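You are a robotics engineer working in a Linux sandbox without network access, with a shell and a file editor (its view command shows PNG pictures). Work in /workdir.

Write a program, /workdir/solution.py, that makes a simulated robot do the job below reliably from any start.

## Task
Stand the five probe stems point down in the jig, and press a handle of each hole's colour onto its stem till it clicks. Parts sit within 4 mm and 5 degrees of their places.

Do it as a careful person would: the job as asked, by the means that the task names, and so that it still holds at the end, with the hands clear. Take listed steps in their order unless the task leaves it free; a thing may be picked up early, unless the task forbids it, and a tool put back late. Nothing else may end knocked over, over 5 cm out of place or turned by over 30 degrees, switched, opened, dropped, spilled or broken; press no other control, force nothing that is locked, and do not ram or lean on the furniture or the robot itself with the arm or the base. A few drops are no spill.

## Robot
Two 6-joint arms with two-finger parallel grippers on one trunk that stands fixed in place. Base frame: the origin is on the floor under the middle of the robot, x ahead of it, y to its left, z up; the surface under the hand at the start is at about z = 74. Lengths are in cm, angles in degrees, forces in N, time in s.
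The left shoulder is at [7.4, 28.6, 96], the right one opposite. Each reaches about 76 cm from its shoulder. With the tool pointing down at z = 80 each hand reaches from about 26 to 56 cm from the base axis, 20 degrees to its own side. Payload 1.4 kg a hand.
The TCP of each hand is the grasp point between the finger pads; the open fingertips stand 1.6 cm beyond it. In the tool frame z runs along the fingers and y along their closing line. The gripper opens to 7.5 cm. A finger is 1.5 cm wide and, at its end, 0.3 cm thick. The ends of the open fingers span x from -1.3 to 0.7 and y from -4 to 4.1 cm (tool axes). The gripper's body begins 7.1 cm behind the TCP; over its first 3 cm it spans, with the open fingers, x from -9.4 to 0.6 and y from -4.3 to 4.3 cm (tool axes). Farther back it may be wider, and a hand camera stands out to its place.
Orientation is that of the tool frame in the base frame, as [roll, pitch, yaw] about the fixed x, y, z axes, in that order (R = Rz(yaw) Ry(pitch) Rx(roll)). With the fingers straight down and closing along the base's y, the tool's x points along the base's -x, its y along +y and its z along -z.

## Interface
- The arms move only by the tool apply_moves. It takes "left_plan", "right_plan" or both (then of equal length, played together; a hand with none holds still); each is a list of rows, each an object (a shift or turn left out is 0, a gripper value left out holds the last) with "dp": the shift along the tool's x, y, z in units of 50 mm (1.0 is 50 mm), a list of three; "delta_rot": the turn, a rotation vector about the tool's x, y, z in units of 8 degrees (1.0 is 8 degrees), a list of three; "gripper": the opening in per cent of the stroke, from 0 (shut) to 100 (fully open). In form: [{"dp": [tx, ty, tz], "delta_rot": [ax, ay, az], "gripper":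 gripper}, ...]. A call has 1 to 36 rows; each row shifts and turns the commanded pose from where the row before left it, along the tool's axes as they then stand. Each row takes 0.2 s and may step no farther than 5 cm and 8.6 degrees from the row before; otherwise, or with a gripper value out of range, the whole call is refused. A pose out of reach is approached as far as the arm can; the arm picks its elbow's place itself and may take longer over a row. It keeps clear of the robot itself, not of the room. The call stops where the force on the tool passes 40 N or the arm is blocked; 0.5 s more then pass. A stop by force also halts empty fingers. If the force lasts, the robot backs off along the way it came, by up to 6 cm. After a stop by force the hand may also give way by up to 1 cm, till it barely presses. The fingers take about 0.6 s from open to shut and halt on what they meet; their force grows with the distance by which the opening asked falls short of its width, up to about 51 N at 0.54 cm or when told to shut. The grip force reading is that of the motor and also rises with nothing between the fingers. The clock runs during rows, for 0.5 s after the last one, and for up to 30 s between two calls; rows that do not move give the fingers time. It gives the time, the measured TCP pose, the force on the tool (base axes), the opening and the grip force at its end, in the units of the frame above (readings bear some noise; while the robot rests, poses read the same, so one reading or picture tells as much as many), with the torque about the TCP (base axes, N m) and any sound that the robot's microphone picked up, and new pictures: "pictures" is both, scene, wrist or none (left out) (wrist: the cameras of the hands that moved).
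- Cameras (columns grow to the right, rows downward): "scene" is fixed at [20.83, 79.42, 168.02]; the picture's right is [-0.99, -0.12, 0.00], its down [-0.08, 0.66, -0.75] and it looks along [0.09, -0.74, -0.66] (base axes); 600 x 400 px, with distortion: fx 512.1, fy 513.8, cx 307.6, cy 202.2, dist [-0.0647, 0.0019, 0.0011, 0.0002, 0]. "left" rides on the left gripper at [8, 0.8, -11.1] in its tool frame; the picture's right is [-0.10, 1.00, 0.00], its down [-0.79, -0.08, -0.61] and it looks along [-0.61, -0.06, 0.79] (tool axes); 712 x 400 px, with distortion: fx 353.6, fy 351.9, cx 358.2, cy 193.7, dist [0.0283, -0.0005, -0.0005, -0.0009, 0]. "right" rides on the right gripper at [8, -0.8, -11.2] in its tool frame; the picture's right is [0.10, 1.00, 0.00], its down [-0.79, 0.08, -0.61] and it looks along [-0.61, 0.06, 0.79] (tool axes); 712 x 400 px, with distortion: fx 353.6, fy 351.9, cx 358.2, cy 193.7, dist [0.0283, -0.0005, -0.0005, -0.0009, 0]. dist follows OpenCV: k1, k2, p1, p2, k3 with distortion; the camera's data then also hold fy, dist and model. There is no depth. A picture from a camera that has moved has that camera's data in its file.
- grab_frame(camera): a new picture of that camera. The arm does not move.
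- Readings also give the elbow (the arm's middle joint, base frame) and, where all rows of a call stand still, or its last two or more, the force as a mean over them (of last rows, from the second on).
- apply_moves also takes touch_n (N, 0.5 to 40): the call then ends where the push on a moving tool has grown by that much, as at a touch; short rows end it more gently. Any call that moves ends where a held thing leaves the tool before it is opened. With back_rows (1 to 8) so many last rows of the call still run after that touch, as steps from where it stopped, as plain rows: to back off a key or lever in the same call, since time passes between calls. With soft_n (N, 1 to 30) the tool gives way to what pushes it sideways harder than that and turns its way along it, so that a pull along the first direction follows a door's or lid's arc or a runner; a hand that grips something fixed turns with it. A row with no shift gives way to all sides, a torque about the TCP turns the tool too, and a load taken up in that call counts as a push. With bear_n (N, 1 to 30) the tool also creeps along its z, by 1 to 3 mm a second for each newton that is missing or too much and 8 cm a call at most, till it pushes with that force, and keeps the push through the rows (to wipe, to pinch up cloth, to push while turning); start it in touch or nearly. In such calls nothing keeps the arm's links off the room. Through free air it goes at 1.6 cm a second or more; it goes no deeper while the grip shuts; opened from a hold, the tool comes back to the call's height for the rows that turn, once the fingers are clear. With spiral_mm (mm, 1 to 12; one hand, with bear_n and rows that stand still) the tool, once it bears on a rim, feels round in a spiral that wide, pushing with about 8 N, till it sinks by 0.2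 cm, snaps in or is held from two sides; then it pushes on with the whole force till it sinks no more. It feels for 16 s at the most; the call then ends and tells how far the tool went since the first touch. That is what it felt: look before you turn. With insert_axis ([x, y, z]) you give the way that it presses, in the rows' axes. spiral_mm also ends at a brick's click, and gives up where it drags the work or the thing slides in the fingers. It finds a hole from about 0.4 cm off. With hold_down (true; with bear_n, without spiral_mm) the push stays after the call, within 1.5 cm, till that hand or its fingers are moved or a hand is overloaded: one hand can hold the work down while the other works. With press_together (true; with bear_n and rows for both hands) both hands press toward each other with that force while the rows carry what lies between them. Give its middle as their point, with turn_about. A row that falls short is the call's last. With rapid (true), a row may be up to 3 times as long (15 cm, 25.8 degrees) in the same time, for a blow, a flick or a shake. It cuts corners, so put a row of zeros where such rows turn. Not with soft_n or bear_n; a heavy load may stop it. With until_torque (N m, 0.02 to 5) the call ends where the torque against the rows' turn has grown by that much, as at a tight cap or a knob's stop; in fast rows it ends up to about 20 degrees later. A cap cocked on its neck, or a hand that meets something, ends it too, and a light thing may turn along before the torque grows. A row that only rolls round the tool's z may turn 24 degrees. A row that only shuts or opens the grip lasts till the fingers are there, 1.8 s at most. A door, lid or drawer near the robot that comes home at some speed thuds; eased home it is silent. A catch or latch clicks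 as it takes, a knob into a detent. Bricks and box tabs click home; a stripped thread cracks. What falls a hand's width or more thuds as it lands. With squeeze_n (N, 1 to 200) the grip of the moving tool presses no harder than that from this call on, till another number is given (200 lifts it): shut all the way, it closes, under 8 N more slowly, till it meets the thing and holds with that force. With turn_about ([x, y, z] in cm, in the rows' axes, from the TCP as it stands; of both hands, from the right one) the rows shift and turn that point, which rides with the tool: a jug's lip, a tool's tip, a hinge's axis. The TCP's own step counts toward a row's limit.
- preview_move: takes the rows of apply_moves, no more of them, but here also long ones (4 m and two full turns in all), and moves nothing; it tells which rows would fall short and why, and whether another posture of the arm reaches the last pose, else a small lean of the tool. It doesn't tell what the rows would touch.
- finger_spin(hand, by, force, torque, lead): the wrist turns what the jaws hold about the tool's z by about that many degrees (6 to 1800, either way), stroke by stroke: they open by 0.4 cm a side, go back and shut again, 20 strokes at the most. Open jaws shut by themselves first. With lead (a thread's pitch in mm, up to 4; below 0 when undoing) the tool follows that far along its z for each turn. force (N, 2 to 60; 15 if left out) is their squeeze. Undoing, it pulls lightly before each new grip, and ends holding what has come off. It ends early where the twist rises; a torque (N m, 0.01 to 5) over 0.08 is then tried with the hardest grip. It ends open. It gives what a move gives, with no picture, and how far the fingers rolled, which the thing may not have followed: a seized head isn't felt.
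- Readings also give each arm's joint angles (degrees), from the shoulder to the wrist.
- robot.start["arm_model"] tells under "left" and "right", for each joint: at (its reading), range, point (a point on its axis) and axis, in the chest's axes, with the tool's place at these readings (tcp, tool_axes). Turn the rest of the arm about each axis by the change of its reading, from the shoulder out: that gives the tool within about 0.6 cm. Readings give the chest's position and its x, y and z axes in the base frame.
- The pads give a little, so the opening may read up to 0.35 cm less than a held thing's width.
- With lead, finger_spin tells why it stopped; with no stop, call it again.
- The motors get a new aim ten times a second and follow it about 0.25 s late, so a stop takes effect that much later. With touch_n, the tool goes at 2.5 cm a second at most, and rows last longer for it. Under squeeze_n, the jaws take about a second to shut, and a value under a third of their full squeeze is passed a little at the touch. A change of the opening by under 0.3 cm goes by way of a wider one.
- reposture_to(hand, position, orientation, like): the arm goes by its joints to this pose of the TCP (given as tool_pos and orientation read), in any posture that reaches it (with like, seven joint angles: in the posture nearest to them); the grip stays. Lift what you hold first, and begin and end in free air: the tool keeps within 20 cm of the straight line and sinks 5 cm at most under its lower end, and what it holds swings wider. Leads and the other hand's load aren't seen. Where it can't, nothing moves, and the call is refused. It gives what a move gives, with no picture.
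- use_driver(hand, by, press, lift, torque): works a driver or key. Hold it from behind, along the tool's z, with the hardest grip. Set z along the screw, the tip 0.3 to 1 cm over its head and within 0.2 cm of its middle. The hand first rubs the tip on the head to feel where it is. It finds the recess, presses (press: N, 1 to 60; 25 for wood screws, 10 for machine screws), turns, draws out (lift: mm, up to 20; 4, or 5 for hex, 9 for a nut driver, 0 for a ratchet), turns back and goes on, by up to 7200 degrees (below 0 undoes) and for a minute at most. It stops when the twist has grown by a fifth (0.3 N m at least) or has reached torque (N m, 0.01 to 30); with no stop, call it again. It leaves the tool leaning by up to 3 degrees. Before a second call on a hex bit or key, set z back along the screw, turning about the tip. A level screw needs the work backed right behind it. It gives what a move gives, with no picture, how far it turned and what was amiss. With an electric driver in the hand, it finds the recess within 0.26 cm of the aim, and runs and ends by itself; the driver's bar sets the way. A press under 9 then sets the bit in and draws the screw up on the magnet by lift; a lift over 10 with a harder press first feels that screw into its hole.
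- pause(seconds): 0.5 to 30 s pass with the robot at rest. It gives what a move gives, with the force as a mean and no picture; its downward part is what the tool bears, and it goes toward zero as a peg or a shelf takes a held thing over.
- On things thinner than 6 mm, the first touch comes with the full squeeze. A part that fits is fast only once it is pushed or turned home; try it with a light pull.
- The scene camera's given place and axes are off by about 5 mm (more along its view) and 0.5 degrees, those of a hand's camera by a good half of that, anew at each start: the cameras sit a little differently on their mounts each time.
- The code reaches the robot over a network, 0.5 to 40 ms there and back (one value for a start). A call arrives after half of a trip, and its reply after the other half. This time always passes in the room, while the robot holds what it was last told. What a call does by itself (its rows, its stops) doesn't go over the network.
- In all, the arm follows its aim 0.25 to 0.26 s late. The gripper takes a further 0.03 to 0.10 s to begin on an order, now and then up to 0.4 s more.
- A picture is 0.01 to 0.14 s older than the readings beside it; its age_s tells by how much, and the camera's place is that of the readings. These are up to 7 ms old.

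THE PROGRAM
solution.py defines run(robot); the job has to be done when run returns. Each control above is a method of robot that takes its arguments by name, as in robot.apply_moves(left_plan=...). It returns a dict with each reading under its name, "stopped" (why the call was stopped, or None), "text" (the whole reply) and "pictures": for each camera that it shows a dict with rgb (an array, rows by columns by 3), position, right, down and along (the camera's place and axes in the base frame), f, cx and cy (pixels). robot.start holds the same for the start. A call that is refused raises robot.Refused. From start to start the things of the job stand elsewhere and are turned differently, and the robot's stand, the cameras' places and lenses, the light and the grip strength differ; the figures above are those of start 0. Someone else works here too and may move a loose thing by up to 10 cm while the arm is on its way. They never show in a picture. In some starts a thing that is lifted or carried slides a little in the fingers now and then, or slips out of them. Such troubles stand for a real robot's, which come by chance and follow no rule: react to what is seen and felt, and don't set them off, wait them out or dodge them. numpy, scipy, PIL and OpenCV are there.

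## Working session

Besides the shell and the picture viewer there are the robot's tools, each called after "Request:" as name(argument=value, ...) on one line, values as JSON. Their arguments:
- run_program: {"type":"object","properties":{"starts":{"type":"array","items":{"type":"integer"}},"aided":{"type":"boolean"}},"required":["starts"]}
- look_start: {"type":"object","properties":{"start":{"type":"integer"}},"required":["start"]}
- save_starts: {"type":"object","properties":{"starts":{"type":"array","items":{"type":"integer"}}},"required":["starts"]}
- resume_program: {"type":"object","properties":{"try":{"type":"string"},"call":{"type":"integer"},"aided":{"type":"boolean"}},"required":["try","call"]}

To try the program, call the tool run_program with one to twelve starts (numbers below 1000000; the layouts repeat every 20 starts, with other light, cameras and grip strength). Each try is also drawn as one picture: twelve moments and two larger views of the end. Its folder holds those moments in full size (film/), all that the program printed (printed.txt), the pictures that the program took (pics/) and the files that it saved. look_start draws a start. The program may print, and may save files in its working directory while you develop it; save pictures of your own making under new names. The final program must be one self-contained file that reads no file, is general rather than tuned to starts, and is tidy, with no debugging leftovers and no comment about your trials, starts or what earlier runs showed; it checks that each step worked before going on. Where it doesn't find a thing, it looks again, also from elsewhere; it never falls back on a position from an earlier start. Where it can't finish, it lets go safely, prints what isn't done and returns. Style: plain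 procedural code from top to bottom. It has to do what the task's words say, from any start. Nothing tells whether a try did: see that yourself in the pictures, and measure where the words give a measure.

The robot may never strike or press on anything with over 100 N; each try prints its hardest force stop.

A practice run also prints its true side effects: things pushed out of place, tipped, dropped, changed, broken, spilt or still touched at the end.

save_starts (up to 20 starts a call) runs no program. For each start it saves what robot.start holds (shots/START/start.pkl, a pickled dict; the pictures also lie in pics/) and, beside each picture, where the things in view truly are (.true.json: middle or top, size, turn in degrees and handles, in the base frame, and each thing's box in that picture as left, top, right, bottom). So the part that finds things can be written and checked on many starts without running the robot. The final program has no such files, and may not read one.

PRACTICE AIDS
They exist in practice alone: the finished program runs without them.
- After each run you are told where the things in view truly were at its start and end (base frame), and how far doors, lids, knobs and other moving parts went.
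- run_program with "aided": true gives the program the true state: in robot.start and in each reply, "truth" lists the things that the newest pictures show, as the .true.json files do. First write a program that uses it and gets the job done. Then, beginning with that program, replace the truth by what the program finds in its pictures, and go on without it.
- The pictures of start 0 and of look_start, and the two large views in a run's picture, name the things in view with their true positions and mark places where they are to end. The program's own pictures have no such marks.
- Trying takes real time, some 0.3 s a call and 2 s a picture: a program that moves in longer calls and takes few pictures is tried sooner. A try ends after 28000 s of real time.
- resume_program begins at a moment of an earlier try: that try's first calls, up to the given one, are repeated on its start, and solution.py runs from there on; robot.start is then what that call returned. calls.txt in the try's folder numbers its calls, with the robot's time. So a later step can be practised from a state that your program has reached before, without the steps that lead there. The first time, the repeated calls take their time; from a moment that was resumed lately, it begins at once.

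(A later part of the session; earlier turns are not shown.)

```bash
cd /workdir && cat src/h_fit.py dev/rec.py; ls -la runs/026_start10; cat runs/026_start10/printed.txt | tail
```

```text
# ---------------------------------------------------------------- fitting a held part to its seat

def held_part(hand):
    return carried(arms[hand]['holds'], *tool_pose(hand))


def placed_part(name, hole):
    """A part in its final place at a hole."""
    depth = HOLE_DEPTH if name == 'stem' else HOLE_DEPTH + BORE_DEPTH - STEM_LENGTH
    return new_part(name, hole['at'] - depth * UP, UP)


def move_end(hand, end, toward, step=0.35, load=None):
    """Bring the held part's end to a place, with the part upright."""
    return glide(hand, *holding_pose(arms[hand]['holds'], end, UP, toward), step, load)


def shows(shot, hole, name):
    """How far above its final place a picture shows this part at a hole; None if it does not show it."""
    part = placed_part(name, hole)
    hide_probes(shot, hole)
    if name == 'stem':
        hide(shot, np.vstack([hole['at'] + CIRCLE, hole['at'] - 5 * UP + CIRCLE]))
    m = match(shot, part, 0.8, 2.2, 3)
    proud = (m['part']['end'] - part['end'])[2]
    print('   shows', len(LOG) - 1, name, hole['colour'], brief(m), 'off %.2f' % proud)  #D
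    return proud if m['fit'] > 0.3 and m['share'] > 0.3 and (name != 'stem' or abs(proud) < 1.3) else None


def inspect(hole, name):
    """Look at a hole from up to three sides till the part shows there; returns what shows() tells."""
    part = placed_part(name, hole)
    points = along(part, np.linspace(4.5 * (name == 'stem'), part['length'], 10))
    near = 'left' if hole['at'][1] > 0 else 'right'
    for hand, sight in ((near, 0), (OTHER[near], -30 * SIDE[near]), (near, 55 * SIDE[near])):
        travel(OTHER[hand], TUCKED)
        set_gap(hand, WIDE_GAP)
        travel(hand, watching_postures(hand, hole, points, sight, [TUCKED])[0][0])
        proud = shows(anchor(look(hand)), hole, name)
        if proud is not None:
            return proud
    return None


def measure(hand, hole, empty):
    """See with the other hand's camera how the part lies in the fingers; returns how far that was off, or None."""
    arm, pose, guess = arms[hand], tool_pose(hand), held_part(hand)
    shot = hide_probes(anchor(look(OTHER[hand], empty)), hole)
    best, least = None, 0.25
    for reach in ((1.3, 1.3, 6), (2.2, 3.0, 24)):
        part, matches = locate([shot], guess, reach, (0.8, 0.02, 0.8), (8, 0.1, 8), pose[1])
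        print('   measure', len(LOG) - 1, in_tool(part, *pose)['end'] - arm['holds']['end'], np.degrees(in_tool(part, *pose)['axis'] - arm['holds']['axis']), [brief(m) for m in matches])  #D
        if matches and matches[0]['fit'] > least:
            best, least = part, matches[0]['fit'] + 0.15
        if least > 0.6:
            break
    if best is None:
        return None
    arm['holds'] = in_tool(best, *pose)
    return max(np.linalg.norm(best['end'] - guess['end']), 5 * np.linalg.norm(best['axis'] - guess['axis']))


def find_mouth(hand, hole, empty):
    """Where the held part has to go in: the hole, or the top of its stem as both cameras see it."""
    if not hole['filled']:
        return hole['at']
    shots = [dict(anchor(look(OTHER[hand], empty)), empty=None), look(hand)]
    for shot in shots:
        hide(hide_probes(shot, hole), np.vstack([along(held_part(hand), s) + CIRCLE for s in (0, HANDLE_LENGTH)]))
    stem, matches = locate(shots, placed_part('stem', hole), (0.6, 0.7, 2), (0.12, 0.12, 0.8), (0.8, 0.8, 0.8))
    print('   stem', len(LOG) - 1, along(stem, STEM_LENGTH) - seat_of(hole)[0], [(m['hand'], brief(m)) for m in matches])  #D
    return along(stem, STEM_LENGTH)


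def line_up(hand, hole, toward, empty):
    """Bring the held part close over its seat, till two looks at it agree; returns the seat's mouth, or None."""
    mouth = seat_of(hole)[0]
    for looks, heights in enumerate(((3.8, 3.1), (2.4, 1.8, 1.3), (2.4, 1.8, 1.3), (2.4, 1.8, 1.3))):
        for height in heights:
            move_end(hand, mouth + height * UP, toward)
        change = measure(hand, hole, empty)
        if change is None:
            break
        if looks and change < 0.35:
            return find_mouth(hand, hole, empty)
    return None


def push_in(hand, mouth, toward, depth, most):
    """Lower the held part into the mouth of its seat; once it is in, push with up to most newtons. Returns how deep it got."""
    arm = arms[hand]
    world['snapped'] = False
    force, stuck, touched, deep = 0, False, False, (mouth - held_part(hand)['end'])[2]
    for _ in range(50):
        lead = fk(hand, np.array([arm['aim'], arm['q']]))
        spare = min(9 - np.linalg.norm(lead[0][0] - lead[0][1]), (18 - np.linalg.norm(turn_vector(lead[1][0].T @ lead[1][1]))) / 2)
        more = max(min(1.0 + force / 6, (most if deep > 0.8 else 2.0) - force, spare), 0) * stuck
        load = lead_for(hand, -more * UP, arm['holds']['end']) if touched else None
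        reply = move_end(hand, mouth - (deep + 0.6 * (not stuck)) * UP, toward, load=load)
        gone = (mouth - held_part(hand)['end'])[2] - deep
        deep, force = deep + gone, force + more
        print('      push', world['n'], 'deep %.2f force %.1f' % (deep, force), 'off', (held_part(hand)['end'] - mouth)[:2], 'tilt', np.degrees(held_part(hand)['axis'])[:2], 'lead', arm['aim'] - arm['q'], 'F', arm['force'])  #D
        if world['snapped'] or deep >= depth or reply['stopped'] or (stuck and more < 0.1 and gone < 0.05):
            break
        if stuck:
            force = max(force - 1.5 * max(gone - 0.1, 0), 0)
        stuck = gone < 0.25 and deep > -0.9
        touched = touched or stuck
    relax(hand)
    return deep


def let_go(hand):
    """Open the fingers at the seat and draw the hand back."""
    arm = arms[hand]
    stem = arm['holds']['name'] == 'stem'
    arm['holds'] = None
    set_gap(hand, 2.2 if stem else OPEN_GAP - 0.2)
    withdraw(hand, 5, 2.5 if stem else 0.5)


def mount(hand, hole):
    """Carry the held part over its seat, line it up under the other hand's camera, push it home and see that it stands."""
    arm, eye = arms[hand], OTHER[hand]
    name = arm['holds']['name']
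    mouth, depth = seat_of(hole)
    heights = np.arange(0, 24, 1.5) if name == 'stem' else np.r_[-9:10:1.5, -1, 0.5, 1, 2]
    nudges = [(0, 0), (0.45, 0), (-0.45, 0), (0, 0), (0, 0.35), (0, -0.35), (0.85, 0), (-0.85, 0)]
    if hole['filled']:
        nudges = [(0, 0), (0, 0), (0, 0.3), (0, -0.3), (0.3, 0), (-0.3, 0), (0, 0), (0.5, 0), (-0.5, 0)]
    used = []
    while nudges and len(used) < 4:
        cost, angle = choose_heading(hand, arm['holds'], hole)
        if not np.isfinite(cost):
            break
        toward = heading(angle)
        p, R = holding_pose(arm['holds'], mouth, UP, toward)
        postures = motor_angles(hand, p + np.outer((2, 4.5, -depth), UP), R)
        waiting = motor_angles(hand, p + 4.5 * UP - np.outer((8, 7, 6, 5), R[:, 2]), R)
        waiting = waiting[np.argmax(np.minimum(joint_margin(waiting), 8))]
        travel(eye, TUCKED)
        travel(hand, waiting)
        set_gap(eye, WIDE_GAP)
        views, sights = watching_postures(eye, hole, mouth + np.outer(heights, UP), angle - 90 * SIDE[hand], [*postures, waiting])
        pick = np.argmin([sum(abs(sight - old) < 15 for old in used) for sight in sights])
        used.append(sights[pick])
        travel(eye, views[pick])
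        send(eye, [], 5)
        empty = anchor(look(eye))
        hide(empty, np.vstack([along(held_part(hand), s) + 1.8 * CIRCLE for s in (-1, arm['holds']['length'] + 1)]))
        travel(hand, postures[1])
        for _ in range(4):
            seen = line_up(hand, hole, toward, empty)
            if seen is not None:
                aim = seen + np.dot(nudges.pop(0), heading(used[-1] + np.array([0, 90])))
                deep = push_in(hand, aim, toward, depth + 1.2 * hole['filled'], 14 if hole['filled'] else 3)
                print('   PUSHED', name, 'nudge', aim - seen, 'deep %.2f' % deep, world['snapped'])  #D
                if name != 'stem': look(eye, empty), look(hand)  #D
                if world['snapped'] or (0.9 < deep < depth + 1.2 if hole['filled'] else deep > 2):
                    hole.update(filled=True, capped=name != 'stem', clicked=name != 'stem' and world['snapped'])
                    let_go(hand)
                    return shows(anchor(look(eye, empty)), hole, name) is not None
            move_end(hand, held_part(hand)['end'] * [1, 1, 0] + (mouth[2] + 4.5) * UP, toward, 0.7)
            if seen is None or not nudges:
                break
    raise Stuck('the %s does not find its seat' % title(name))


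def press_again(hole, proud, lean):
    """Take hold of a handle that sits on its stem but has not clicked, and push it home."""
    axis = -mix(heading(0.0), UP, lean)
    held = new_part(hole['colour'], 0.4 * UP - 3.3 * axis, axis)
    (cost, angle), hand = min((choose_heading(hand, held, hole), hand) for hand in SIDE)
    if not np.isfinite(cost):
        raise Stuck('no hand reaches the %s on its stem' % title(hole['colour']))
    toward = heading(angle)
    part = placed_part(hole['colour'], hole)
    part['end'] = along(part, max(proud, 0))
    p, R = holding_pose(held, part['end'], UP, toward)
    travel(OTHER[hand], TUCKED)
    set_gap(hand, OPEN_GAP + 0.4)
    travel(hand, motor_angles(hand, p - 5 * toward, R))
    glide(hand, p - 3.5 * toward, R)
    part, _ = locate([hide_probes(look(hand), hole)], part, (0.8, 0.8, 3), (0.3, 0.6, 0.1), (0.5, 0.5, 0.5), frame(UP, toward))
    p, R = holding_pose(held, part['end'], UP, toward)
    for back in (2, 1, 0):
        glide(hand, p - back * toward, R)
    set_gap(hand, 0)
    arms[hand]['holds'] = held
    if arms[hand]['gap'] > HANDLE_RADIUS:
        push_in(hand, held_part(hand)['end'] + (BORE_DEPTH - max(proud, 0)) * UP, toward, BORE_DEPTH + 1.5, 14)
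        hole['clicked'] = world['snapped']
    print('   AGAIN', hand, world['snapped'])  #D
    let_go(hand)


# ---------------------------------------------------------------- the job

def make_safe():
    """Back the hands off the work, put down what they hold and tuck the arms in."""
    for hand in sorted(SIDE, key=lambda hand: arms[hand]['holds'] is not None):
        for attempt in range(3):
            try:
                if attempt or clearance(hand, arms[hand]['q']) < 1.5:
                    relax(hand)
                    if not arms[hand]['holds']:
                        set_gap(hand, OPEN_GAP - 0.4)
                    withdraw(hand, *((0, 5) if arms[hand]['holds'] else (5, 1)))
                if arms[hand]['holds']:
                    lay_back(hand)
                travel(hand, TUCKED)
                break
            except (Stuck, world['robot'].Refused) as trouble:
                print('While clearing the %s arm: %s.' % (hand, trouble))


def fit_part(name, hole):
    """Fetch a part and fit it at a hole; after a mishap, see what stands there and try anew."""
    state = 'filled' if name == 'stem' else 'capped'
    world['failed'], sure = [], True
    for attempt in range(7):
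        try:
            print('==', name, hole['colour'], 'n', world['n'], 't', world['t'])  #D
            if not sure:
                hole[state] = True
                proud = inspect(hole, name)
                hole[state] = proud is not None or hole['clicked']
            if not hole[state]:
                sure = True
                hand = fetch(name, hole)
                sure = False
                sure = mount(hand, hole)
            elif name != 'stem' and not hole['clicked']:
                press_again(hole, proud, (20, 30, 10)[attempt % 3])
            else:
                return
            if sure and (name == 'stem' or hole['clicked']):
                return
            sure = False
        except (Stuck, world['robot'].Refused) as trouble:
            print('At the %s hole: %s.' % (hole['colour'], trouble))
            make_safe()


def job(robot):
    try:
        begin(robot)
    except (Stuck, robot.Refused) as trouble:
        print('Nothing is done: %s.' % trouble)
        return
    for hole in world['holes']:
        fit_part('stem', hole)
    for hole in nearest_first():
        if hole['filled']:
            fit_part(hole['colour'], hole)
    make_safe()
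    try:
        inspect(world['holes'][2], world['holes'][2]['colour'])
    except Stuck:
        pass
    for hole in world['holes']:
        if not hole['clicked']:
            lack = 'a click of its handle' if hole['capped'] else 'its handle' if hole['filled'] else 'its stem and handle'
            print('Not done: the %s hole lacks %s.' % (hole['colour'], lack))


import pickle, time, copy
np.set_printoptions(precision=2, suppress=True, linewidth=200)
LOG = []
_print = print
_out = open('log.txt', 'w')
def print(*a):
    text = ' '.join(str(x) for x in a).replace('np.float32', '').replace('np.float64', '').replace('array', '')
    _out.write(text + '\n'); _out.flush()
    if text.startswith(('At the', 'Not', 'While', 'One view', '   STOP')): _print(text[:150])
TRACE = []
class Spy:
    def __init__(self, robot):
        self.robot = robot; self.start = robot.start; self.Refused = robot.Refused
        world['n'] = 0; world['t'] = robot.start.get('t', 0)
        if robot.start.get('truth'): world['truth'] = robot.start['truth']
    def __getattr__(self, name):
        def call(**kw):
            reply = getattr(self.robot, name)(**kw)
            world['n'] += 1
            if reply.get('truth'): world['truth'] = reply['truth']
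            if 't' in reply:
                world['t'] = reply['t']; world['reply'] = reply
                TRACE.append((world['n'], {k: v for k, v in kw.items() if 'plan' not in k}, {k: v for k, v in reply.items() if k not in ('pictures', 'truth')}))
            if reply.get('stopped'): print('   STOP', world['n'], reply['stopped'])
            for line in reply['text'].split('\n'):
                if 'sound' in line.lower() or 'heard' in line or 'click' in line: print('   SOUND', world['n'], line)
            return reply
        return call
_look = look; SHOTS = []
def look(hand, empty=None):
    s = _look(hand, empty)
    s['id'] = len(LOG)
    SHOTS.append(s)
    for old in SHOTS[-6:-1]: LOG[old['id']].update(at=old['at'], free=old['free'].astype(np.uint8))
    del SHOTS[:-6]
    LOG.append(dict(s, empty=empty['id'] if empty else None, rgb=s['rgb'].astype(np.uint8), free=s['free'].astype(np.uint8), truth=world.get('truth'), n=world.get('n'), tool={h: tool_pose(h) for h in SIDE},
                    holds={h: (dict(arms[h]['holds']) if arms[h]['holds'] else None) for h in SIDE}))
    return s
def brief(m):
    return 'f%.2f s%.2f e%.2f' % (m['fit'], m['share'], m['end_fit'])
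def truth(part):
    c = [t for t in world.get('truth', []) if t['name'] == ('probe stem' if part['name'] == 'stem' else part['name'] + ' handle')]
    if c:
        t = min(c, key=lambda t: np.linalg.norm(np.array(t['centre']) - middle_of(part))); print('      truth', {k: t[k] for k in ('centre', 'yaw', 'tilt') if k in t})
_send = send
AIMS = []; SNAP = {}
def send(hand, *a, **k):
    r = _send(hand, *a, **k)
    if len(SNAP) < 100000: SNAP[world['n']] = copy.deepcopy(dict(arms={h: {k: v for k, v in a.items() if k != 'view'} for h, a in arms.items()}, world={k: v for k, v in world.items() if k not in ('robot', 'reply', 'sightings', 'truth', 'spy')}))
    AIMS.append((world['n'], hand, arms[hand]['aim'], arms[hand]['q'], r[hand + '_ft_force'], r[hand + '_ft_torque']))
    return r
_begin = begin
def begin(robot):
    return _begin(Spy(robot))
def state():
    return dict(arms=arms, world={k: v for k, v in world.items() if k not in ('robot', 'reply')})
def dump():
    pickle.dump(dict(log=LOG, trace=TRACE, aims=AIMS, snap=SNAP, **state()), open('log.pkl', 'wb'))
def resume(robot, run, n):
    d = pickle.load(open('/workdir/runs/%s/log.pkl' % run, 'rb'))
    k = max(i for i in d['snap'] if i <= n)
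    arms.update(d['snap'][k]['arms']); world.update(d['snap'][k]['world']); world['sightings'] = d['world']['sightings']
    world['robot'] = Spy(robot); world['n'] = n
    for h in SIDE: arms[h]['view'] = d['arms'][h]['view']
    return d
total 1540
drwxr-xr-x  4 agent agent    4096 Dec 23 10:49 .
drwxr-xr-x 49 agent agent    4096 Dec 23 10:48 ..
-rw-r--r--  1 agent agent     494 Jan  1  1970 calls.txt
drwxr-xr-x  2 agent agent    4096 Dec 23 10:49 film
-rw-r--r--  1 agent agent 1481479 Jan  1  1970 film.png
-rw-r--r--  1 agent agent       0 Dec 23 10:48 log.txt
drwxr-xr-x  2 agent agent    4096 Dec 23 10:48 pics
-rw-r--r--  1 agent agent    1878 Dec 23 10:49 printed.txt
-rw-r--r--  1 agent agent   69503 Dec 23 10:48 solution.py
left aim-q [ 0.24  1.32 -1.38 -0.12  1.11  1.08] [] [] 57.8
left aim-q [-0.2  -0.39  0.38  0.6  -0.6  -0.4 ] [] [] 62.1
right aim-q [-0.61 -0.25  0.07  0.18 -0.1  -0.51] [] [] 63.9
left aim-q [ 0.    0.99 -0.98 -1.1   0.93  0.38] [] [] 68.2
left aim-q [ 0.26 -1.79  1.14 -1.16  0.71 -0.76] [] [] 73.1
[ 75.22  21.94 105.12   6.16 137.41 -64.24]
right aim-q [-0.3  -0.32 -0.47  0.39 -0.07 -0.49] [] [] 74.6
left aim-q [-0.14  1.1  -0.51  0.47 -0.64  0.49] [] [] 79.5
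left aim-q [ 0.32 -1.29  0.28 -0.59  0.96 -0.79] [] [] 84.5
[ 75.16  21.44 105.98   5.59 137.16 -64.21]
```

Request:
run_program(starts=[30,34,38,29,31,32], aided=false)

```text
start 30: the program ran to its end; ended at 771 s after 494 calls; force stops 0; side effects: none; picture: runs/027_start30/film.png
truly, at the start (base frame, cm): probe stem middle [30.7, -25.4, 76.6], turned 96.0 degrees; probe stem middle [34.3, -25.2, 76.6], turned 96.0 degrees; probe stem middle [37.9, -25.0, 76.6], turned 96.0 degrees; probe stem middle [41.4, -24.2, 76.6], turned 96.0 degrees; probe stem middle [45.0, -24.0, 76.6], turned 96.0 degrees; red handle middle [41.1, -3.3, 75.7], turned 78.0 degrees; yellow handle middle [33.9, -2.6, 75.7], turned 78.0 degrees; green handle middle [44.7, -3.7, 75.7], turned 78.0 degrees; blue handle middle [30.4, -2.3, 75.7], turned 78.0 degrees; black handle middle [37.5, -3.0, 75.7], turned 78.0 degrees; stem rest middle [37.9, -24.8, 75.4], turned -84.0 degrees; yellow hose plug middle [34.5, 18.9, 74.7], turned 90.0 degrees; green hose plug middle [43.1, 18.9, 74.7], turned 90.0 degrees; red hose plug middle [30.2, 14.9, 74.7], turned 90.0 degrees; blue hose plug middle [38.8, 14.9, 74.7], turned 90.0 degrees; handle board middle [37.5, -3.0, 74.5], turned -96.0 degrees
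truly, at the end (base frame, cm): probe stem middle [53.1, -19.7, 84.9], turned -162.0 degrees; probe stem middle [52.9, -14.8, 84.9], turned -165.0 degrees; probe stem middle [52.9, -10.1, 84.9], turned -165.0 degrees; probe stem middle [52.9, -5.1, 84.9], turned -164.0 degrees; probe stem middle [52.9, -0.4, 84.9], turned -162.0 degrees; red handle middle [52.8, -0.4, 95.7], turned -166.0 degrees; yellow handle middle [52.7, -5.0, 95.7], turned -176.0 degrees; green handle middle [52.7, -10.1, 95.7], turned -149.0 degrees; blue handle middle [52.7, -14.8, 95.7], turned -179.0 degrees; black handle middle [53.2, -19.9, 95.7], turned -158.0 degrees; handle board middle [37.7, -3.0, 74.5], turned -94.0 degrees; yellow hose plug middle [34.5, 18.9, 74.7], turned 90.0 degrees; red hose plug middle [30.2, 14.9, 74.7], turned 90.0 degrees; leaflet middle [72.5, -11.1, 87.3], turned -85.0 degrees; stem rest middle [37.9, -24.8, 75.4], turned -84.0 degrees; blue hose plug middle [38.8, 14.9, 74.7], turned 90.0 degrees

start 34: the program ran to its end; ended at 783 s after 503 calls; force stops 0; side effects: none; picture: runs/027_start34/film.png
truly, at the start (base frame, cm): probe stem middle [27.3, -20.6, 76.6], turned 119.0 degrees; probe stem middle [30.6, -19.0, 76.6], turned 119.0 degrees; probe stem middle [33.8, -17.4, 76.6], turned 119.0 degrees; probe stem middle [36.7, -15.3, 76.6], turned 119.0 degrees; probe stem middle [40.0, -13.7, 76.6], turned 119.0 degrees; red handle middle [35.4, 10.1, 75.7], turned 85.0 degrees; yellow handle middle [28.2, 9.9, 75.7], turned 85.0 degrees; green handle middle [39.0, 10.1, 75.7], turned 85.0 degrees; blue handle middle [24.6, 9.8, 75.7], turned 85.0 degrees; black handle middle [31.8, 10.0, 75.7], turned 85.0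 degrees; stem rest middle [33.7, -17.2, 75.4], turned -61.0 degrees; yellow hose plug middle [29.5, 28.9, 74.7], turned 90.0 degrees; green hose plug middle [38.1, 28.9, 74.7], turned 90.0 degrees; red hose plug middle [25.2, 24.9, 74.7], turned 90.0 degrees; blue hose plug middle [33.8, 24.9, 74.7], turned 90.0 degrees; handle board middle [31.8, 10.0, 74.5], turned -89.0 degrees
truly, at the end (base frame, cm): probe stem middle [48.1, -4.8, 84.9], turned -171.0 degrees; probe stem middle [47.9, -9.6, 84.9], turned -159.0 degrees; probe stem middle [47.9, -0.1, 84.9], turned -167.0 degrees; probe stem middle [47.9, 4.7, 84.9], turned -166.0 degrees; probe stem middle [48.1, 9.6, 84.9], turned -163.0 degrees; red handle middle [48.3, 9.6, 95.7], turned 158.0 degrees; yellow handle middle [47.8, 4.5, 95.7], turned -175.0 degrees; green handle middle [47.7, -0.2, 95.7], turned -143.0 degrees; blue handle middle [48.2, -4.9, 95.7], turned -164.0 degrees; black handle middle [47.7, -9.7, 95.7], turned -148.0 degrees; stem rest middle [33.5, -17.4, 75.4], turned -61.0 degrees; handle board middle [32.0, 9.8, 74.5], turned -89.0 degrees; leaflet middle [67.1, -5.1, 87.3], turned -85.0 degrees; blue hose plug middle [33.8, 24.9, 74.7], turned 90.0 degrees; red hose plug middle [25.2, 24.9, 74.7], turned 90.0 degrees; yellow hose plug middle [29.5, 28.9, 74.7], turned 90.0 degrees

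start 38: the program ran to its end; ended at 846 s after 535 calls; force stops 0; side effects: none; picture: runs/027_start38/film.png
truly, at the start (base frame, cm): probe stem middle [32.7, -6.9, 76.6], turned 90.0 degrees; probe stem middle [36.3, -7.1, 76.6], turned 90.0 degrees; probe stem middle [39.9, -7.3, 76.6], turned 90.0 degrees; probe stem middle [43.5, -6.9, 76.6], turned 90.0 degrees; probe stem middle [47.1, -7.1, 76.6], turned 90.0 degrees; red handle middle [42.0, 14.4, 75.7], turned 98.0 degrees; yellow handle middle [35.0, 12.6, 75.7], turned 98.0 degrees; green handle middle [45.5, 15.2, 75.7], turned 98.0 degrees; blue handle middle [31.5, 11.7, 75.7], turned 98.0 degrees; black handle middle [38.5, 13.5, 75.7], turned 98.0 degrees; stem rest middle [39.9, -7.1, 75.4], turned -90.0 degrees; handle board middle [38.5, 13.5, 74.5], turned -76.0 degrees; red hose plug middle [30.2, 30.0, 74.7], turned 90.0 degrees; blue hose plug middle [38.8, 30.0, 74.7], turned 90.0 degrees; yellow hose plug middle [34.5, 34.0, 74.7], turned 90.0 degrees; green hose plug middle [43.1, 34.0, 74.7], turned 90.0 degrees
truly, at the end (base frame, cm): probe stem middle [52.9, -4.7, 84.9], turned -153.0 degrees; probe stem middle [52.9, 0.3, 84.9], turned -164.0 degrees; probe stem middle [53.1, 9.8, 84.9], turned -157.0 degrees; probe stem middle [53.1, 14.6, 84.9], turned -159.0 degrees; probe stem middle [52.9, 5.0, 84.9], turned -140.0 degrees; red handle middle [53.3, 14.6, 95.7], turned 149.0 degrees; yellow handle middle [53.3, 9.8, 95.7], turned -161.0 degrees; green handle middle [52.7, 5.0, 95.7], turned 160.0 degrees; blue handle middle [52.7, 0.4, 95.7], turned -174.0 degrees; black handle middle [52.7, -4.7, 95.7], turned 151.0 degrees; handle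 board middle [39.3, 13.4, 74.5], turned -75.0 degrees; stem rest middle [39.8, -7.2, 75.4], turned -89.0 degrees; leaflet middle [79.9, 5.5, 87.3], turned -89.0 degrees; blue hose plug middle [38.8, 30.0, 74.7], turned 90.0 degrees; green hose plug middle [43.1, 34.0, 74.7], turned 90.0 degrees
At the red hole: the right hand is held up.

start 29: the program ran to its end; ended at 777 s after 510 calls; force stops 0; side effects: none; picture: runs/027_start29/film.png
truly, at the start (base frame, cm): probe stem middle [30.8, -15.2, 76.6], turned 95.0 degrees; probe stem middle [34.4, -15.1, 76.6], turned 95.0 degrees; probe stem middle [38.0, -15.0, 76.6], turned 95.0 degrees; probe stem middle [41.6, -14.3, 76.6], turned 95.0 degrees; probe stem middle [45.2, -14.2, 76.6], turned 95.0 degrees; red handle middle [42.0, 5.8, 75.7], turned 65.0 degrees; yellow handle middle [35.2, 8.2, 75.7], turned 65.0 degrees; green handle middle [45.4, 4.6, 75.7], turned 65.0 degrees; blue handle middle [31.8, 9.3, 75.7], turned 65.0 degrees; black handle middle [38.6, 7.0, 75.7], turned 65.0 degrees; stem rest middle [38.0, -14.8, 75.4], turned -85.0 degrees; handle board middle [38.6, 7.0, 74.5], turned -109.0 degrees; red hose plug middle [30.2, 19.9, 74.7], turned 90.0 degrees; blue hose plug middle [38.8, 19.9, 74.7], turned 90.0 degrees; yellow hose plug middle [34.5, 23.9, 74.7], turned 90.0 degrees; green hose plug middle [43.1, 23.9, 74.7], turned 90.0 degrees
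truly, at the end (base frame, cm): probe stem middle [53.1, -14.6, 84.9], turned -157.0 degrees; probe stem middle [52.9, -9.9, 84.9], turned -165.0 degrees; probe stem middle [53.1, -5.0, 84.9], turned -169.0 degrees; probe stem middle [52.9, 4.5, 84.9], turned -165.0 degrees; probe stem middle [52.9, -0.3, 84.9], turned -163.0 degrees; red handle middle [52.7, 4.4, 95.7], turned 157.0 degrees; yellow handle middle [52.7, -0.4, 95.7], turned -132.0 degrees; green handle middle [53.3, -4.9, 95.7], turned 166.0 degrees; blue handle middle [52.7, -10.1, 95.7], turned 180.0 degrees; black handle middle [53.3, -14.5, 95.7], turned 166.0 degrees; handle board middle [39.1, 6.7, 74.5], turned -106.0 degrees; red hose plug middle [30.2, 19.9, 74.7], turned 90.0 degrees; yellow hose plug middle [34.5, 23.9, 74.7], turned 90.0 degrees; stem rest middle [38.1, -14.8, 75.4], turned -86.0 degrees; blue hose plug middle [38.8, 19.9, 74.7], turned 90.0 degrees; green hose plug middle [43.1, 23.9, 74.7], turned 90.0 degrees
   STOP 411 stopped in row 10 (left hand): the held thing left the tool; the commanded pose is now the measured one
At the yellow hole: the part slipped out of the left hand.

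start 31: the program ran to its end; ended at 770 s after 489 calls; force stops 0; side effects: none; picture: runs/027_start31/film.png
truly, at the start (base frame, cm): probe stem middle [34.2, -16.1, 76.6], turned 118.0 degrees; probe stem middle [37.5, -14.6, 76.6], turned 118.0 degrees; probe stem middle [40.7, -13.1, 76.6], turned 118.0 degrees; probe stem middle [43.7, -11.0, 76.6], turned 118.0 degrees; probe stem middle [47.0, -9.5, 76.6], turned 118.0 degrees; red handle middle [42.4, 14.3, 75.7], turned 83.0 degrees; yellow handle middle [35.2, 14.5, 75.7], turned 83.0 degrees; green handle middle [46.0, 14.3, 75.7], turned 83.0 degrees; blue handle middle [31.6, 14.5, 75.7], turned 83.0 degrees; black handle middle [38.8, 14.4, 75.7], turned 83.0 degrees; handle board middle [38.8, 14.4, 74.5], turned -91.0 degrees; red hose plug middle [30.2, 29.9, 74.7], turned 90.0 degrees; blue hose plug middle [38.8, 29.9, 74.7], turned 90.0 degrees; yellow hose plug middle [34.5, 33.9, 74.7], turned 90.0 degrees; green hose plug middle [43.1, 33.9, 74.7], turned 90.0 degrees; stem rest middle [40.7, -12.9, 75.4], turned -62.0 degrees
truly, at the end (base frame, cm): probe stem middle [52.9, -4.7, 84.9], turned -160.0 degrees; probe stem middle [53.0, 0.0, 84.9], turned -165.0 degrees; probe stem middle [52.9, 9.7, 84.9], turned -168.0 degrees; probe stem middle [52.9, 14.5, 84.9], turned -164.0 degrees; probe stem middle [52.9, 4.9, 84.9], turned -165.0 degrees; red handle middle [52.8, 14.5, 95.7], turned 161.0 degrees; yellow handle middle [52.8, 9.5, 95.7], turned -179.0 degrees; green handle middle [52.7, 4.7, 95.7], turned 157.0 degrees; blue handle middle [53.0, -0.1, 95.7], turned 173.0 degrees; black handle middle [52.7, -4.8, 95.7], turned 159.0 degrees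; handle board middle [39.3, 13.8, 74.5], turned -88.0 degrees; leaflet middle [72.5, -7.7, 87.3], turned -86.0 degrees; stem rest middle [40.4, -13.0, 75.4], turned -63.0 degrees; blue hose plug middle [38.8, 29.9, 74.7], turned 90.0 degrees; green hose plug middle [43.1, 33.9, 74.7], turned 90.0 degrees; red hose plug middle [30.2, 29.9, 74.7], turned 90.0 degrees

start 32: the program ran to its end; ended at 744 s after 493 calls; force stops 0; side effects: none; picture: runs/027_start32/film.png
truly, at the start (base frame, cm): probe stem middle [25.1, -14.8, 76.6], turned 102.0 degrees; probe stem middle [28.7, -14.3, 76.6], turned 102.0 degrees; probe stem middle [32.3, -13.7, 76.6], turned 102.0 degrees; probe stem middle [35.7, -12.6, 76.6], turned 102.0 degrees; probe stem middle [39.3, -12.1, 76.6], turned 102.0 degrees; red handle middle [35.8, 6.3, 75.7], turned 63.0 degrees; yellow handle middle [29.0, 8.9, 75.7], turned 63.0 degrees; green handle middle [39.1, 5.1, 75.7], turned 63.0 degrees; blue handle middle [25.7, 10.1, 75.7], turned 63.0 degrees; black handle middle [32.4, 7.6, 75.7], turned 63.0 degrees; stem rest middle [32.2, -13.5, 75.4], turned -78.0 degrees; handle board middle [32.4, 7.6, 74.5], turned -111.0 degrees; blue hose plug middle [33.8, 19.9, 74.7], turned 90.0 degrees; yellow hose plug middle [29.5, 23.9, 74.7], turned 90.0 degrees; green hose plug middle [38.1, 23.9, 74.7], turned 90.0 degrees; leaflet middle [72.0, -13.7, 87.3], turned -74.0 degrees
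truly, at the end (base frame, cm): probe stem middle [47.9, -9.9, 84.9], turned -166.0 degrees; probe stem middle [47.9, -14.6, 84.9], turned -160.0 degrees; probe stem middle [47.9, -5.1, 84.9], turned -170.0 degrees; probe stem middle [47.9, -0.3, 84.9], turned -165.0 degrees; probe stem middle [47.9, 4.5, 84.9], turned -171.0 degrees; red handle middle [47.9, 4.3, 95.7], turned 155.0 degrees; yellow handle middle [47.8, -0.5, 95.7], turned 173.0 degrees; green handle middle [47.7, -5.1, 95.7], turned 154.0 degrees; blue handle middle [47.7, -10.1, 95.7], turned 179.0 degrees; black handle middle [47.7, -14.6, 95.7], turned 162.0 degrees; yellow hose plug middle [29.5, 23.9, 74.7], turned 90.0 degrees; stem rest middle [32.0, -13.6, 75.4], turned -79.0 degrees; blue hose plug middle [33.8, 19.9, 74.7], turned 90.0 degrees; green hose plug middle [38.1, 23.9, 74.7], turned 90.0 degrees; handle board middle [32.8, 6.8, 74.5], turned -108.0 degrees; leaflet middle [72.0, -13.7, 87.3], turned -74.0 degrees
```

```bash
cd /workdir && for r in runs/027_*; do echo $r; grep -E "PUSHED|At the|AGAIN|STOP|Not|unreach|One view|While" $r/log.txt | cut -c1-140; done
```

```text
runs/027_start29
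   PUSHED stem nudge [0. 0. 0.] deep 4.08 False
   PUSHED stem nudge [0. 0. 0.] deep 3.92 False
   PUSHED stem nudge [0. 0. 0.] deep 3.93 False
   PUSHED stem nudge [0. 0. 0.] deep 3.76 False
   PUSHED stem nudge [0. 0. 0.] deep 4.12 False
   PUSHED green nudge [0. 0. 0.] deep 2.52 True
   PUSHED red nudge [0. 0. 0.] deep 2.43 True
   PUSHED black nudge [0. 0. 0.] deep 2.60 True
   STOP 411 stopped in row 10 (left hand): the held thing left the tool; the commanded pose is now the measured one
At the yellow hole: the part slipped out of the left hand.
   PUSHED yellow nudge [0. 0. 0.] deep 2.39 True
   PUSHED blue nudge [0. 0. 0.] deep 2.47 True
runs/027_start30
   PUSHED stem nudge [0. 0. 0.] deep 3.93 False
   PUSHED stem nudge [0. 0. 0.] deep 3.66 False
   PUSHED stem nudge [0. 0. 0.] deep 4.02 False
   PUSHED stem nudge [0. 0. 0.] deep 3.98 False
   PUSHED stem nudge [0. 0. 0.] deep 4.07 False
   PUSHED green nudge [0. 0. 0.] deep 2.61 True
   PUSHED red nudge [0. 0. 0.] deep 2.60 True
   PUSHED black nudge [0. 0. 0.] deep 2.51 True
   PUSHED yellow nudge [0. 0. 0.] deep 2.63 True
   PUSHED blue nudge [0. 0. 0.] deep 2.51 True
runs/027_start31
   PUSHED stem nudge [0. 0. 0.] deep 4.13 False
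   PUSHED stem nudge [0. 0. 0.] deep 3.81 False
   PUSHED stem nudge [0. 0. 0.] deep 3.68 False
   PUSHED stem nudge [0. 0. 0.] deep 3.83 False
   PUSHED stem nudge [0. 0. 0.] deep 4.39 False
   PUSHED green nudge [0. 0. 0.] deep 2.51 True
   PUSHED red nudge [0. 0. 0.] deep 2.41 True
   PUSHED black nudge [0. 0. 0.] deep 2.61 True
   PUSHED yellow nudge [0. 0. 0.] deep 2.40 True
   PUSHED blue nudge [0. 0. 0.] deep 2.52 True
runs/027_start32
   PUSHED stem nudge [0. 0. 0.] deep 3.98 False
   PUSHED stem nudge [0. 0. 0.] deep 4.12 False
   PUSHED stem nudge [0. 0. 0.] deep 4.07 False
   PUSHED stem nudge [0. 0. 0.] deep 4.30 False
   PUSHED stem nudge [0. 0. 0.] deep 3.92 False
   PUSHED green nudge [0. 0. 0.] deep 2.53 True
   PUSHED red nudge [0. 0. 0.] deep 2.38 True
   PUSHED black nudge [0. 0. 0.] deep 2.57 True
   PUSHED yellow nudge [0. 0. 0.] deep 2.42 True
   PUSHED blue nudge [0. 0. 0.] deep 2.49 True
runs/027_start34
   PUSHED stem nudge [0. 0. 0.] deep 3.80 False
   PUSHED stem nudge [0. 0. 0.] deep 3.78 False
   PUSHED stem nudge [0. 0. 0.] deep 4.11 False
   PUSHED stem nudge [0. 0. 0.] deep 4.29 False
   PUSHED stem nudge [0. 0. 0.] deep 3.70 False
   PUSHED green nudge [0. 0. 0.] deep 2.51 True
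   PUSHED red nudge [0. 0. 0.] deep 2.35 True
   PUSHED black nudge [0. 0. 0.] deep 2.46 True
   PUSHED yellow nudge [0. 0. 0.] deep 2.26 True
   PUSHED blue nudge [0. 0. 0.] deep 2.32 True
runs/027_start38
   PUSHED stem nudge [0. 0. 0.] deep 3.85 False
   PUSHED stem nudge [0. 0. 0.] deep 4.02 False
   PUSHED stem nudge [0. 0. 0.] deep 3.98 False
   PUSHED stem nudge [0. 0. 0.] deep 4.15 False
   PUSHED stem nudge [0. 0. 0.] deep 4.16 False
   PUSHED green nudge [0. 0. 0.] deep 2.39 True
At the red hole: the right hand is held up.
   PUSHED red nudge [0. 0. 0.] deep 2.44 True
   PUSHED black nudge [0. 0. 0.] deep 2.51 True
   PUSHED yellow nudge [0. 0. 0.] deep 2.55 True
   PUSHED blue nudge [0. 0. 0.] deep 2.54 True
```

View /workdir/runs/027_start29/film.png

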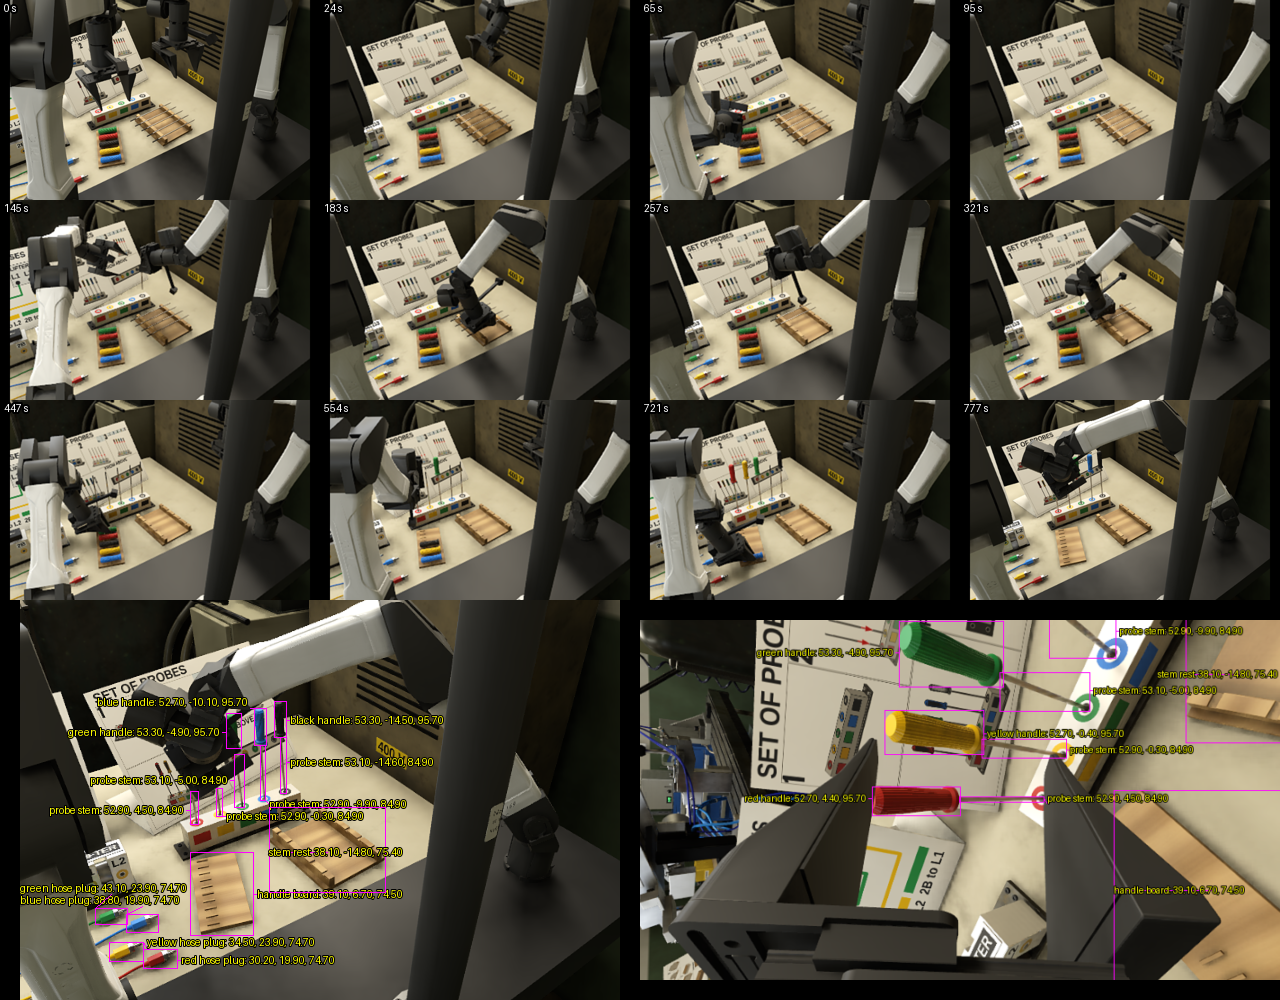

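```bash
cd /workdir && grep -n -A32 "^== yellow" runs/027_start29/log.txt | cut -c1-220; sed -n 405,420p runs/027_start29/calls.txt | cut -c1-200; cat dev/sh.py dev/tr.py
```

```text
193:== yellow yellow n 397 t 612.8
194-   grip ((8.226441076689081), ('left', 20, (0.0))) 60 room 4.5
195-   examine 105 left [34.6   8.23 75.63] [ 0.32  0.95 -0.01] [['f0.79 s0.74 e0.83', 'f0.80 s1.00 e0.88'], ['f0.69 s0.73 e0.69', 'f0.56 s1.00 e0.40']]
196-   grip ((8.226441076689081), ('left', 20, (0.0))) 60 room 4.2
197-   low 106 [-0.05 -0.02 -0.  ] ['f0.87 s1.00 e0.87']
198-   down 409 [ 0.23 -0.14 -0.33] [-1.5  0.1  5.9]
199-   shut 1.64 [ 0.23 -0.15 -0.28]
200-   STOP 411 stopped in row 10 (left hand): the held thing left the tool; the commanded pose is now the measured one
201-At the yellow hole: the part slipped out of the left hand.
202:== yellow yellow n 414 t 641.4
203-   survey 107 left [34.28  8.22] blue [(([31.15,  9.16]), 'f0.87 s1.00 e0.76')]
204-   survey 107 left [34.28  8.22] yellow [(([34.5 ,  8.91]), 'f0.66 s1.00 e0.63'), (([51.25, -0.72]), 'f0.32 s0.65 e0.00')]
205-   grip ((18.306438675993807), ('left', 10, (-6.0))) 56 room 4.7
206-   examine 109 left [34.92  8.85 75.35] [ 0.43  0.9  -0.06] [['f0.75 s0.89 e0.81', 'f0.79 s1.00 e0.88'], ['f0.64 s0.86 e0.62', 'f0.62 s1.00 e0.64']]
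207-   grip ((18.306438675993807), ('left', 10, (-6.0))) 58 room 4.5
208-   low 110 [-0.03  0.02 -0.  ] ['f0.79 s1.00 e0.68']
209-   down 428 [ 0.03 -0.05 -0.46] [-0.9  0.8  5.9]
210-   shut 1.64 [ 0.06 -0.11 -0.45]
211-   lifted 111 [2.9  0.01 1.33] [-0.98  0.03 -0.18] ['f0.68 s0.38 e0.62']
212-   watch right 276 sight 85.0 [55. 38. 28. 90.] seen 1.00 [ 3.82 30.68 69.1  54.92 40.7  42.76]
213-   measure 113 [ 0.07 -0.    0.09] [-0.26 -0.    1.61] ['f0.59 s0.39 e0.54']
214-   measure 114 [-0.1   0.   -0.02] [ 0.03  0.   -0.2 ] ['f0.62 s0.39 e0.52']
215-   stem 116 [-0.02 -0.05 -0.43] [('right', 'f0.55 s1.00 e0.22'), ('left', 'f0.49 s0.21 e0.33')]
216-      push 446 deep -1.25 force 0.0 off [ 0.04 -0.06] tilt [-0.19 -0.15] lead [ 0.16  1.15  0.76 -1.18  0.28  0.61] F [0.5 0.6 2.8]
217-      push 447 deep -0.76 force 0.0 off [ 0.01 -0.04] tilt [-0.19 -0.11] lead [ 0.15  1.19  0.74 -0.97  0.49  0.92] F [ 0.7 -0.1  3.5]
218-      push 448 deep -0.05 force 0.0 off [-0.03 -0.11] tilt [ 0.03 -0.03] lead [-0.02  0.99  0.82 -0.89  0.26  0.9 ] F [ 0.5 -0.3  3. ]
219-      push 449 deep 0.01 force 0.0 off [ 0.01 -0.13] tilt [-0.64  0.76] lead [-0.15  1.42  0.75 -0.36  0.32  0.74] F [ 0.1 -0.9  3.1]
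220-      push 450 deep 0.64 force 1.0 off [-0.16 -0.  ] tilt [0.23 0.04] lead [-0.25  1.28  0.38  1.59  0.2   0.48] F [ 0.3 -1.5  2.5]
221-      push 451 deep 1.26 force 0.2 off [-0.1   0.08] tilt [ 0.68 -0.37] lead [-0.23  1.61  0.71  0.13  0.2   0.2 ] F [-0.7  0.9  2.3]
222-      push 452 deep 2.02 force 0.2 off [-0.07  0.06] tilt [ 0.41 -0.11] lead [-0.23  1.64  0.73 -0.45  0.16  0.05] F [ 0.2 -1.1  3.8]
223-      push 453 deep 2.24 force 0.2 off [ 0.16 -0.16] tilt [-0.33  0.6 ] lead [-0.24  1.76  1.18 -0.52  0.09 -0.25] F [ 0.1 -0.5  4. ]
224-      push 454 deep 2.30 force 1.2 off [ 0.1 -0.1] tilt [-0.51  0.66] lead [-0.18  1.75  1.24  2.09  0.12 -0.38] F [-0.3 -1.3  3.9]
225-   SOUND 455 heard: snap
226-      push 455 deep 2.39 force 2.5 off [ 0.06 -0.09] tilt [-0.33  0.51] lead [-0.21  1.83  1.38  4.44  0.12 -0.6 ] F [ 1.2 -0.7  4.1]
227-   PUSHED yellow nudge [0. 0. 0.] deep 2.39 True
228-   shows 119 yellow yellow f0.61 s1.00 e0.49 off -0.45
229-== blue blue n 461 t 701.6
230-   grip ((8.231254049232152), ('left', 20, (0.0))) 69 room 8.1
231-   examine 121 left [31.5   9.   75.63] [ 0.25  0.97 -0.04] [['f0.89 s0.71 e0.80', 'f0.93 s1.00 e0.82'], ['f0.68 s0.68 e0.70', 'f0.56 s1.00 e0.37']]
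232-   grip ((8.231254049232152), ('left', 20, (0.0))) 69 room 7.8
233-   low 122 [-0.04  0.02 -0.  ] ['f0.92 s1.00 e0.74']
234-   down 472 [ 0.13  0.08 -0.37] [-2.2  0.8  7.6]
405 628.2 s apply_moves
406 628.2 s grab_frame
407 629.5 s apply_moves
408 630.4 s apply_moves
409 631.6 s apply_moves
410 632.9 s apply_moves
411 635.8 s apply_moves
412 637.0 s apply_moves
413 638.1 s apply_moves
414 641.4 s apply_moves
415 643.0 s apply_moves
416 646.3 s apply_moves
417 646.3 s grab_frame
418 650.3 s apply_moves
419 653.3 s apply_moves
420 653.3 s grab_frame
from lib import *
# usage: sh.py run cols scale ids...
d=load(sys.argv[1]); ims=[]
for i in sys.argv[4:]:
    s=shot_of(d['log'][int(i)]); im=bgr(s,True)
    for h in SIDE:
        if s['holds'][h]: draw(im,s,carried(s['holds'][h],*s['tool'][h]))
    ims.append(label(im,f"{s['id']} {s['hand']} n{s['n']}"))
mont(ims,'/workdir/v/a.png',int(sys.argv[2]),float(sys.argv[3]))
from lib import *
d=load(sys.argv[1]); a,b=int(sys.argv[2]),int(sys.argv[3]); h=sys.argv[4]
for n,kw,r in d['trace']:
    if a<=n<=b: print(n,r['t'],kw,r[h+'_tool_pos'],r[h+'_orientation'],np.delete(r[h+'_joint angles'],2),'F',r[h+'_ft_force'],'T',r[h+'_ft_torque'],r[h+'_finger_gap'],r['stopped'])
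```

```bash
cd /workdir && grep -n -A22 "^== red" runs/027_start38/log.txt | cut -c1-220 | head -60
```

```text
150:== red red n 322 t 516.8
151-   grip ((30.70728152185232), ('left', 30, (12.0))) 12 room 2.2
152-   examine 87 left [43.11 13.77 75.26] [-0.25  0.97 -0.03] [['f0.85 s0.40 e0.79', 'f0.95 s1.00 e0.86'], ['f0.66 s0.38 e0.72', 'f0.62 s1.00 e0.54']]
153-   grip ((36.581340875224534), ('right', 0, (-24.0))) 10 room 4.6
154-   low 88 [-0.04  0.31  0.  ] ['f0.76 s1.00 e0.71']
155-At the red hole: the right hand is held up.
156:== red red n 339 t 557.4
157-   survey 89 left [43.06 13.76] black [(([39.72, 12.94]), 'f0.55 s1.00 e0.63'), (([52.35, 17.79]), 'f0.41 s1.00 e0.05')]
158-   survey 89 left [43.06 13.76] blue [(([32.72, 11.48]), 'f0.90 s0.80 e0.81')]
159-   survey 89 left [43.06 13.76] yellow [(([36.26, 12.26]), 'f0.77 s1.00 e0.74'), (([52.09,  7.62]), 'f0.34 s0.77 e0.54')]
160-   survey 89 left [43.06 13.76] red [(([43.1 , 13.91]), 'f0.79 s1.00 e0.53'), (([52.71, 12.55]), 'f0.26 s1.00 e0.33')]
161-   grip ((20.445360111769983), ('left', 30, (6.0))) 12 room 3.2
162-   examine 91 left [43.5  13.81 75.52] [-0.23  0.97 -0.01] [['f0.89 s0.52 e0.82', 'f0.92 s1.00 e0.73'], ['f0.65 s0.51 e0.59', 'f0.63 s1.00 e0.51']]
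163-   grip ((20.66257857764607), ('left', 30, (6.0))) 12 room 3.1
164-   low 92 [ 0.05 -0.01 -0.  ] ['f0.87 s1.00 e0.60']
165-   down 353 [ 0.19 -0.06 -0.26] [-0.8  2.1  6.1]
166-   shut 1.61 [ 0.22 -0.13 -0.19]
167-   lifted 93 [2.38 0.05 2.06] [-0.86 -0.   -0.51] ['f0.62 s0.34 e0.58']
168-   watch right 619 sight 70.0 [ 60.  38.  28. 105.] seen 1.00 [19.78 41.78 61.21 40.79 37.81 74.11]
169-   measure 95 [-0.13 -0.    0.35] [ 0.17  0.   -0.28] ['f0.51 s0.28 e0.71']
170-   measure 96 [ 0.06 -0.    0.03] [-0.09  0.    0.15] ['f0.51 s0.27 e0.70']
171-   stem 98 [ 0.51  0.12 -0.5 ] [('right', 'f0.54 s1.00 e0.14'), ('left', 'f0.48 s0.43 e0.21')]
172-      push 372 deep -1.06 force 0.0 off [-0.02  0.02] tilt [ 0.15 -0.13] lead [-0.33  0.73  0.96 -1.51 -0.58 -0.37] F [-1.5 -1.1  2.3]
173-      push 373 deep -0.51 force 0.0 off [-0.01  0.06] tilt [ 0.06 -0.06] lead [-0.28  0.8   1.06 -1.74 -0.6  -0.35] F [ 0.1 -1.6  3.1]
174-      push 374 deep 0.16 force 0.0 off [0.06 0.04] tilt [-0.03 -0.03] lead [-0.22  0.67  1.04 -1.56 -0.59 -0.3 ] F [ 0.4 -1.4  2.6]
175-      push 375 deep 0.79 force 0.0 off [0.01 0.03] tilt [-0.12  0.04] lead [-0.18  0.78  0.84 -1.25 -0.51 -0.27] F [-0.5 -0.7  3.2]
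176-      push 376 deep 1.33 force 0.0 off [0.   0.03] tilt [-0.22  0.07] lead [-0.12  0.94  0.6  -0.95 -0.43 -0.24] F [ 0.9 -1.   2.7]
177-      push 377 deep 2.00 force 0.0 off [-0.03  0.01] tilt [0.18 0.  ] lead [-0.05  0.88  0.66 -1.1  -0.25 -0.18] F [ 0.  -1.6  3. ]
178-      push 378 deep 2.23 force 0.0 off [ 0.2  -0.04] tilt [-0.4   0.15] lead [-0.03  0.96  1.11 -1.19  0.3  -0.18] F [1.1 0.5 4.2]
```

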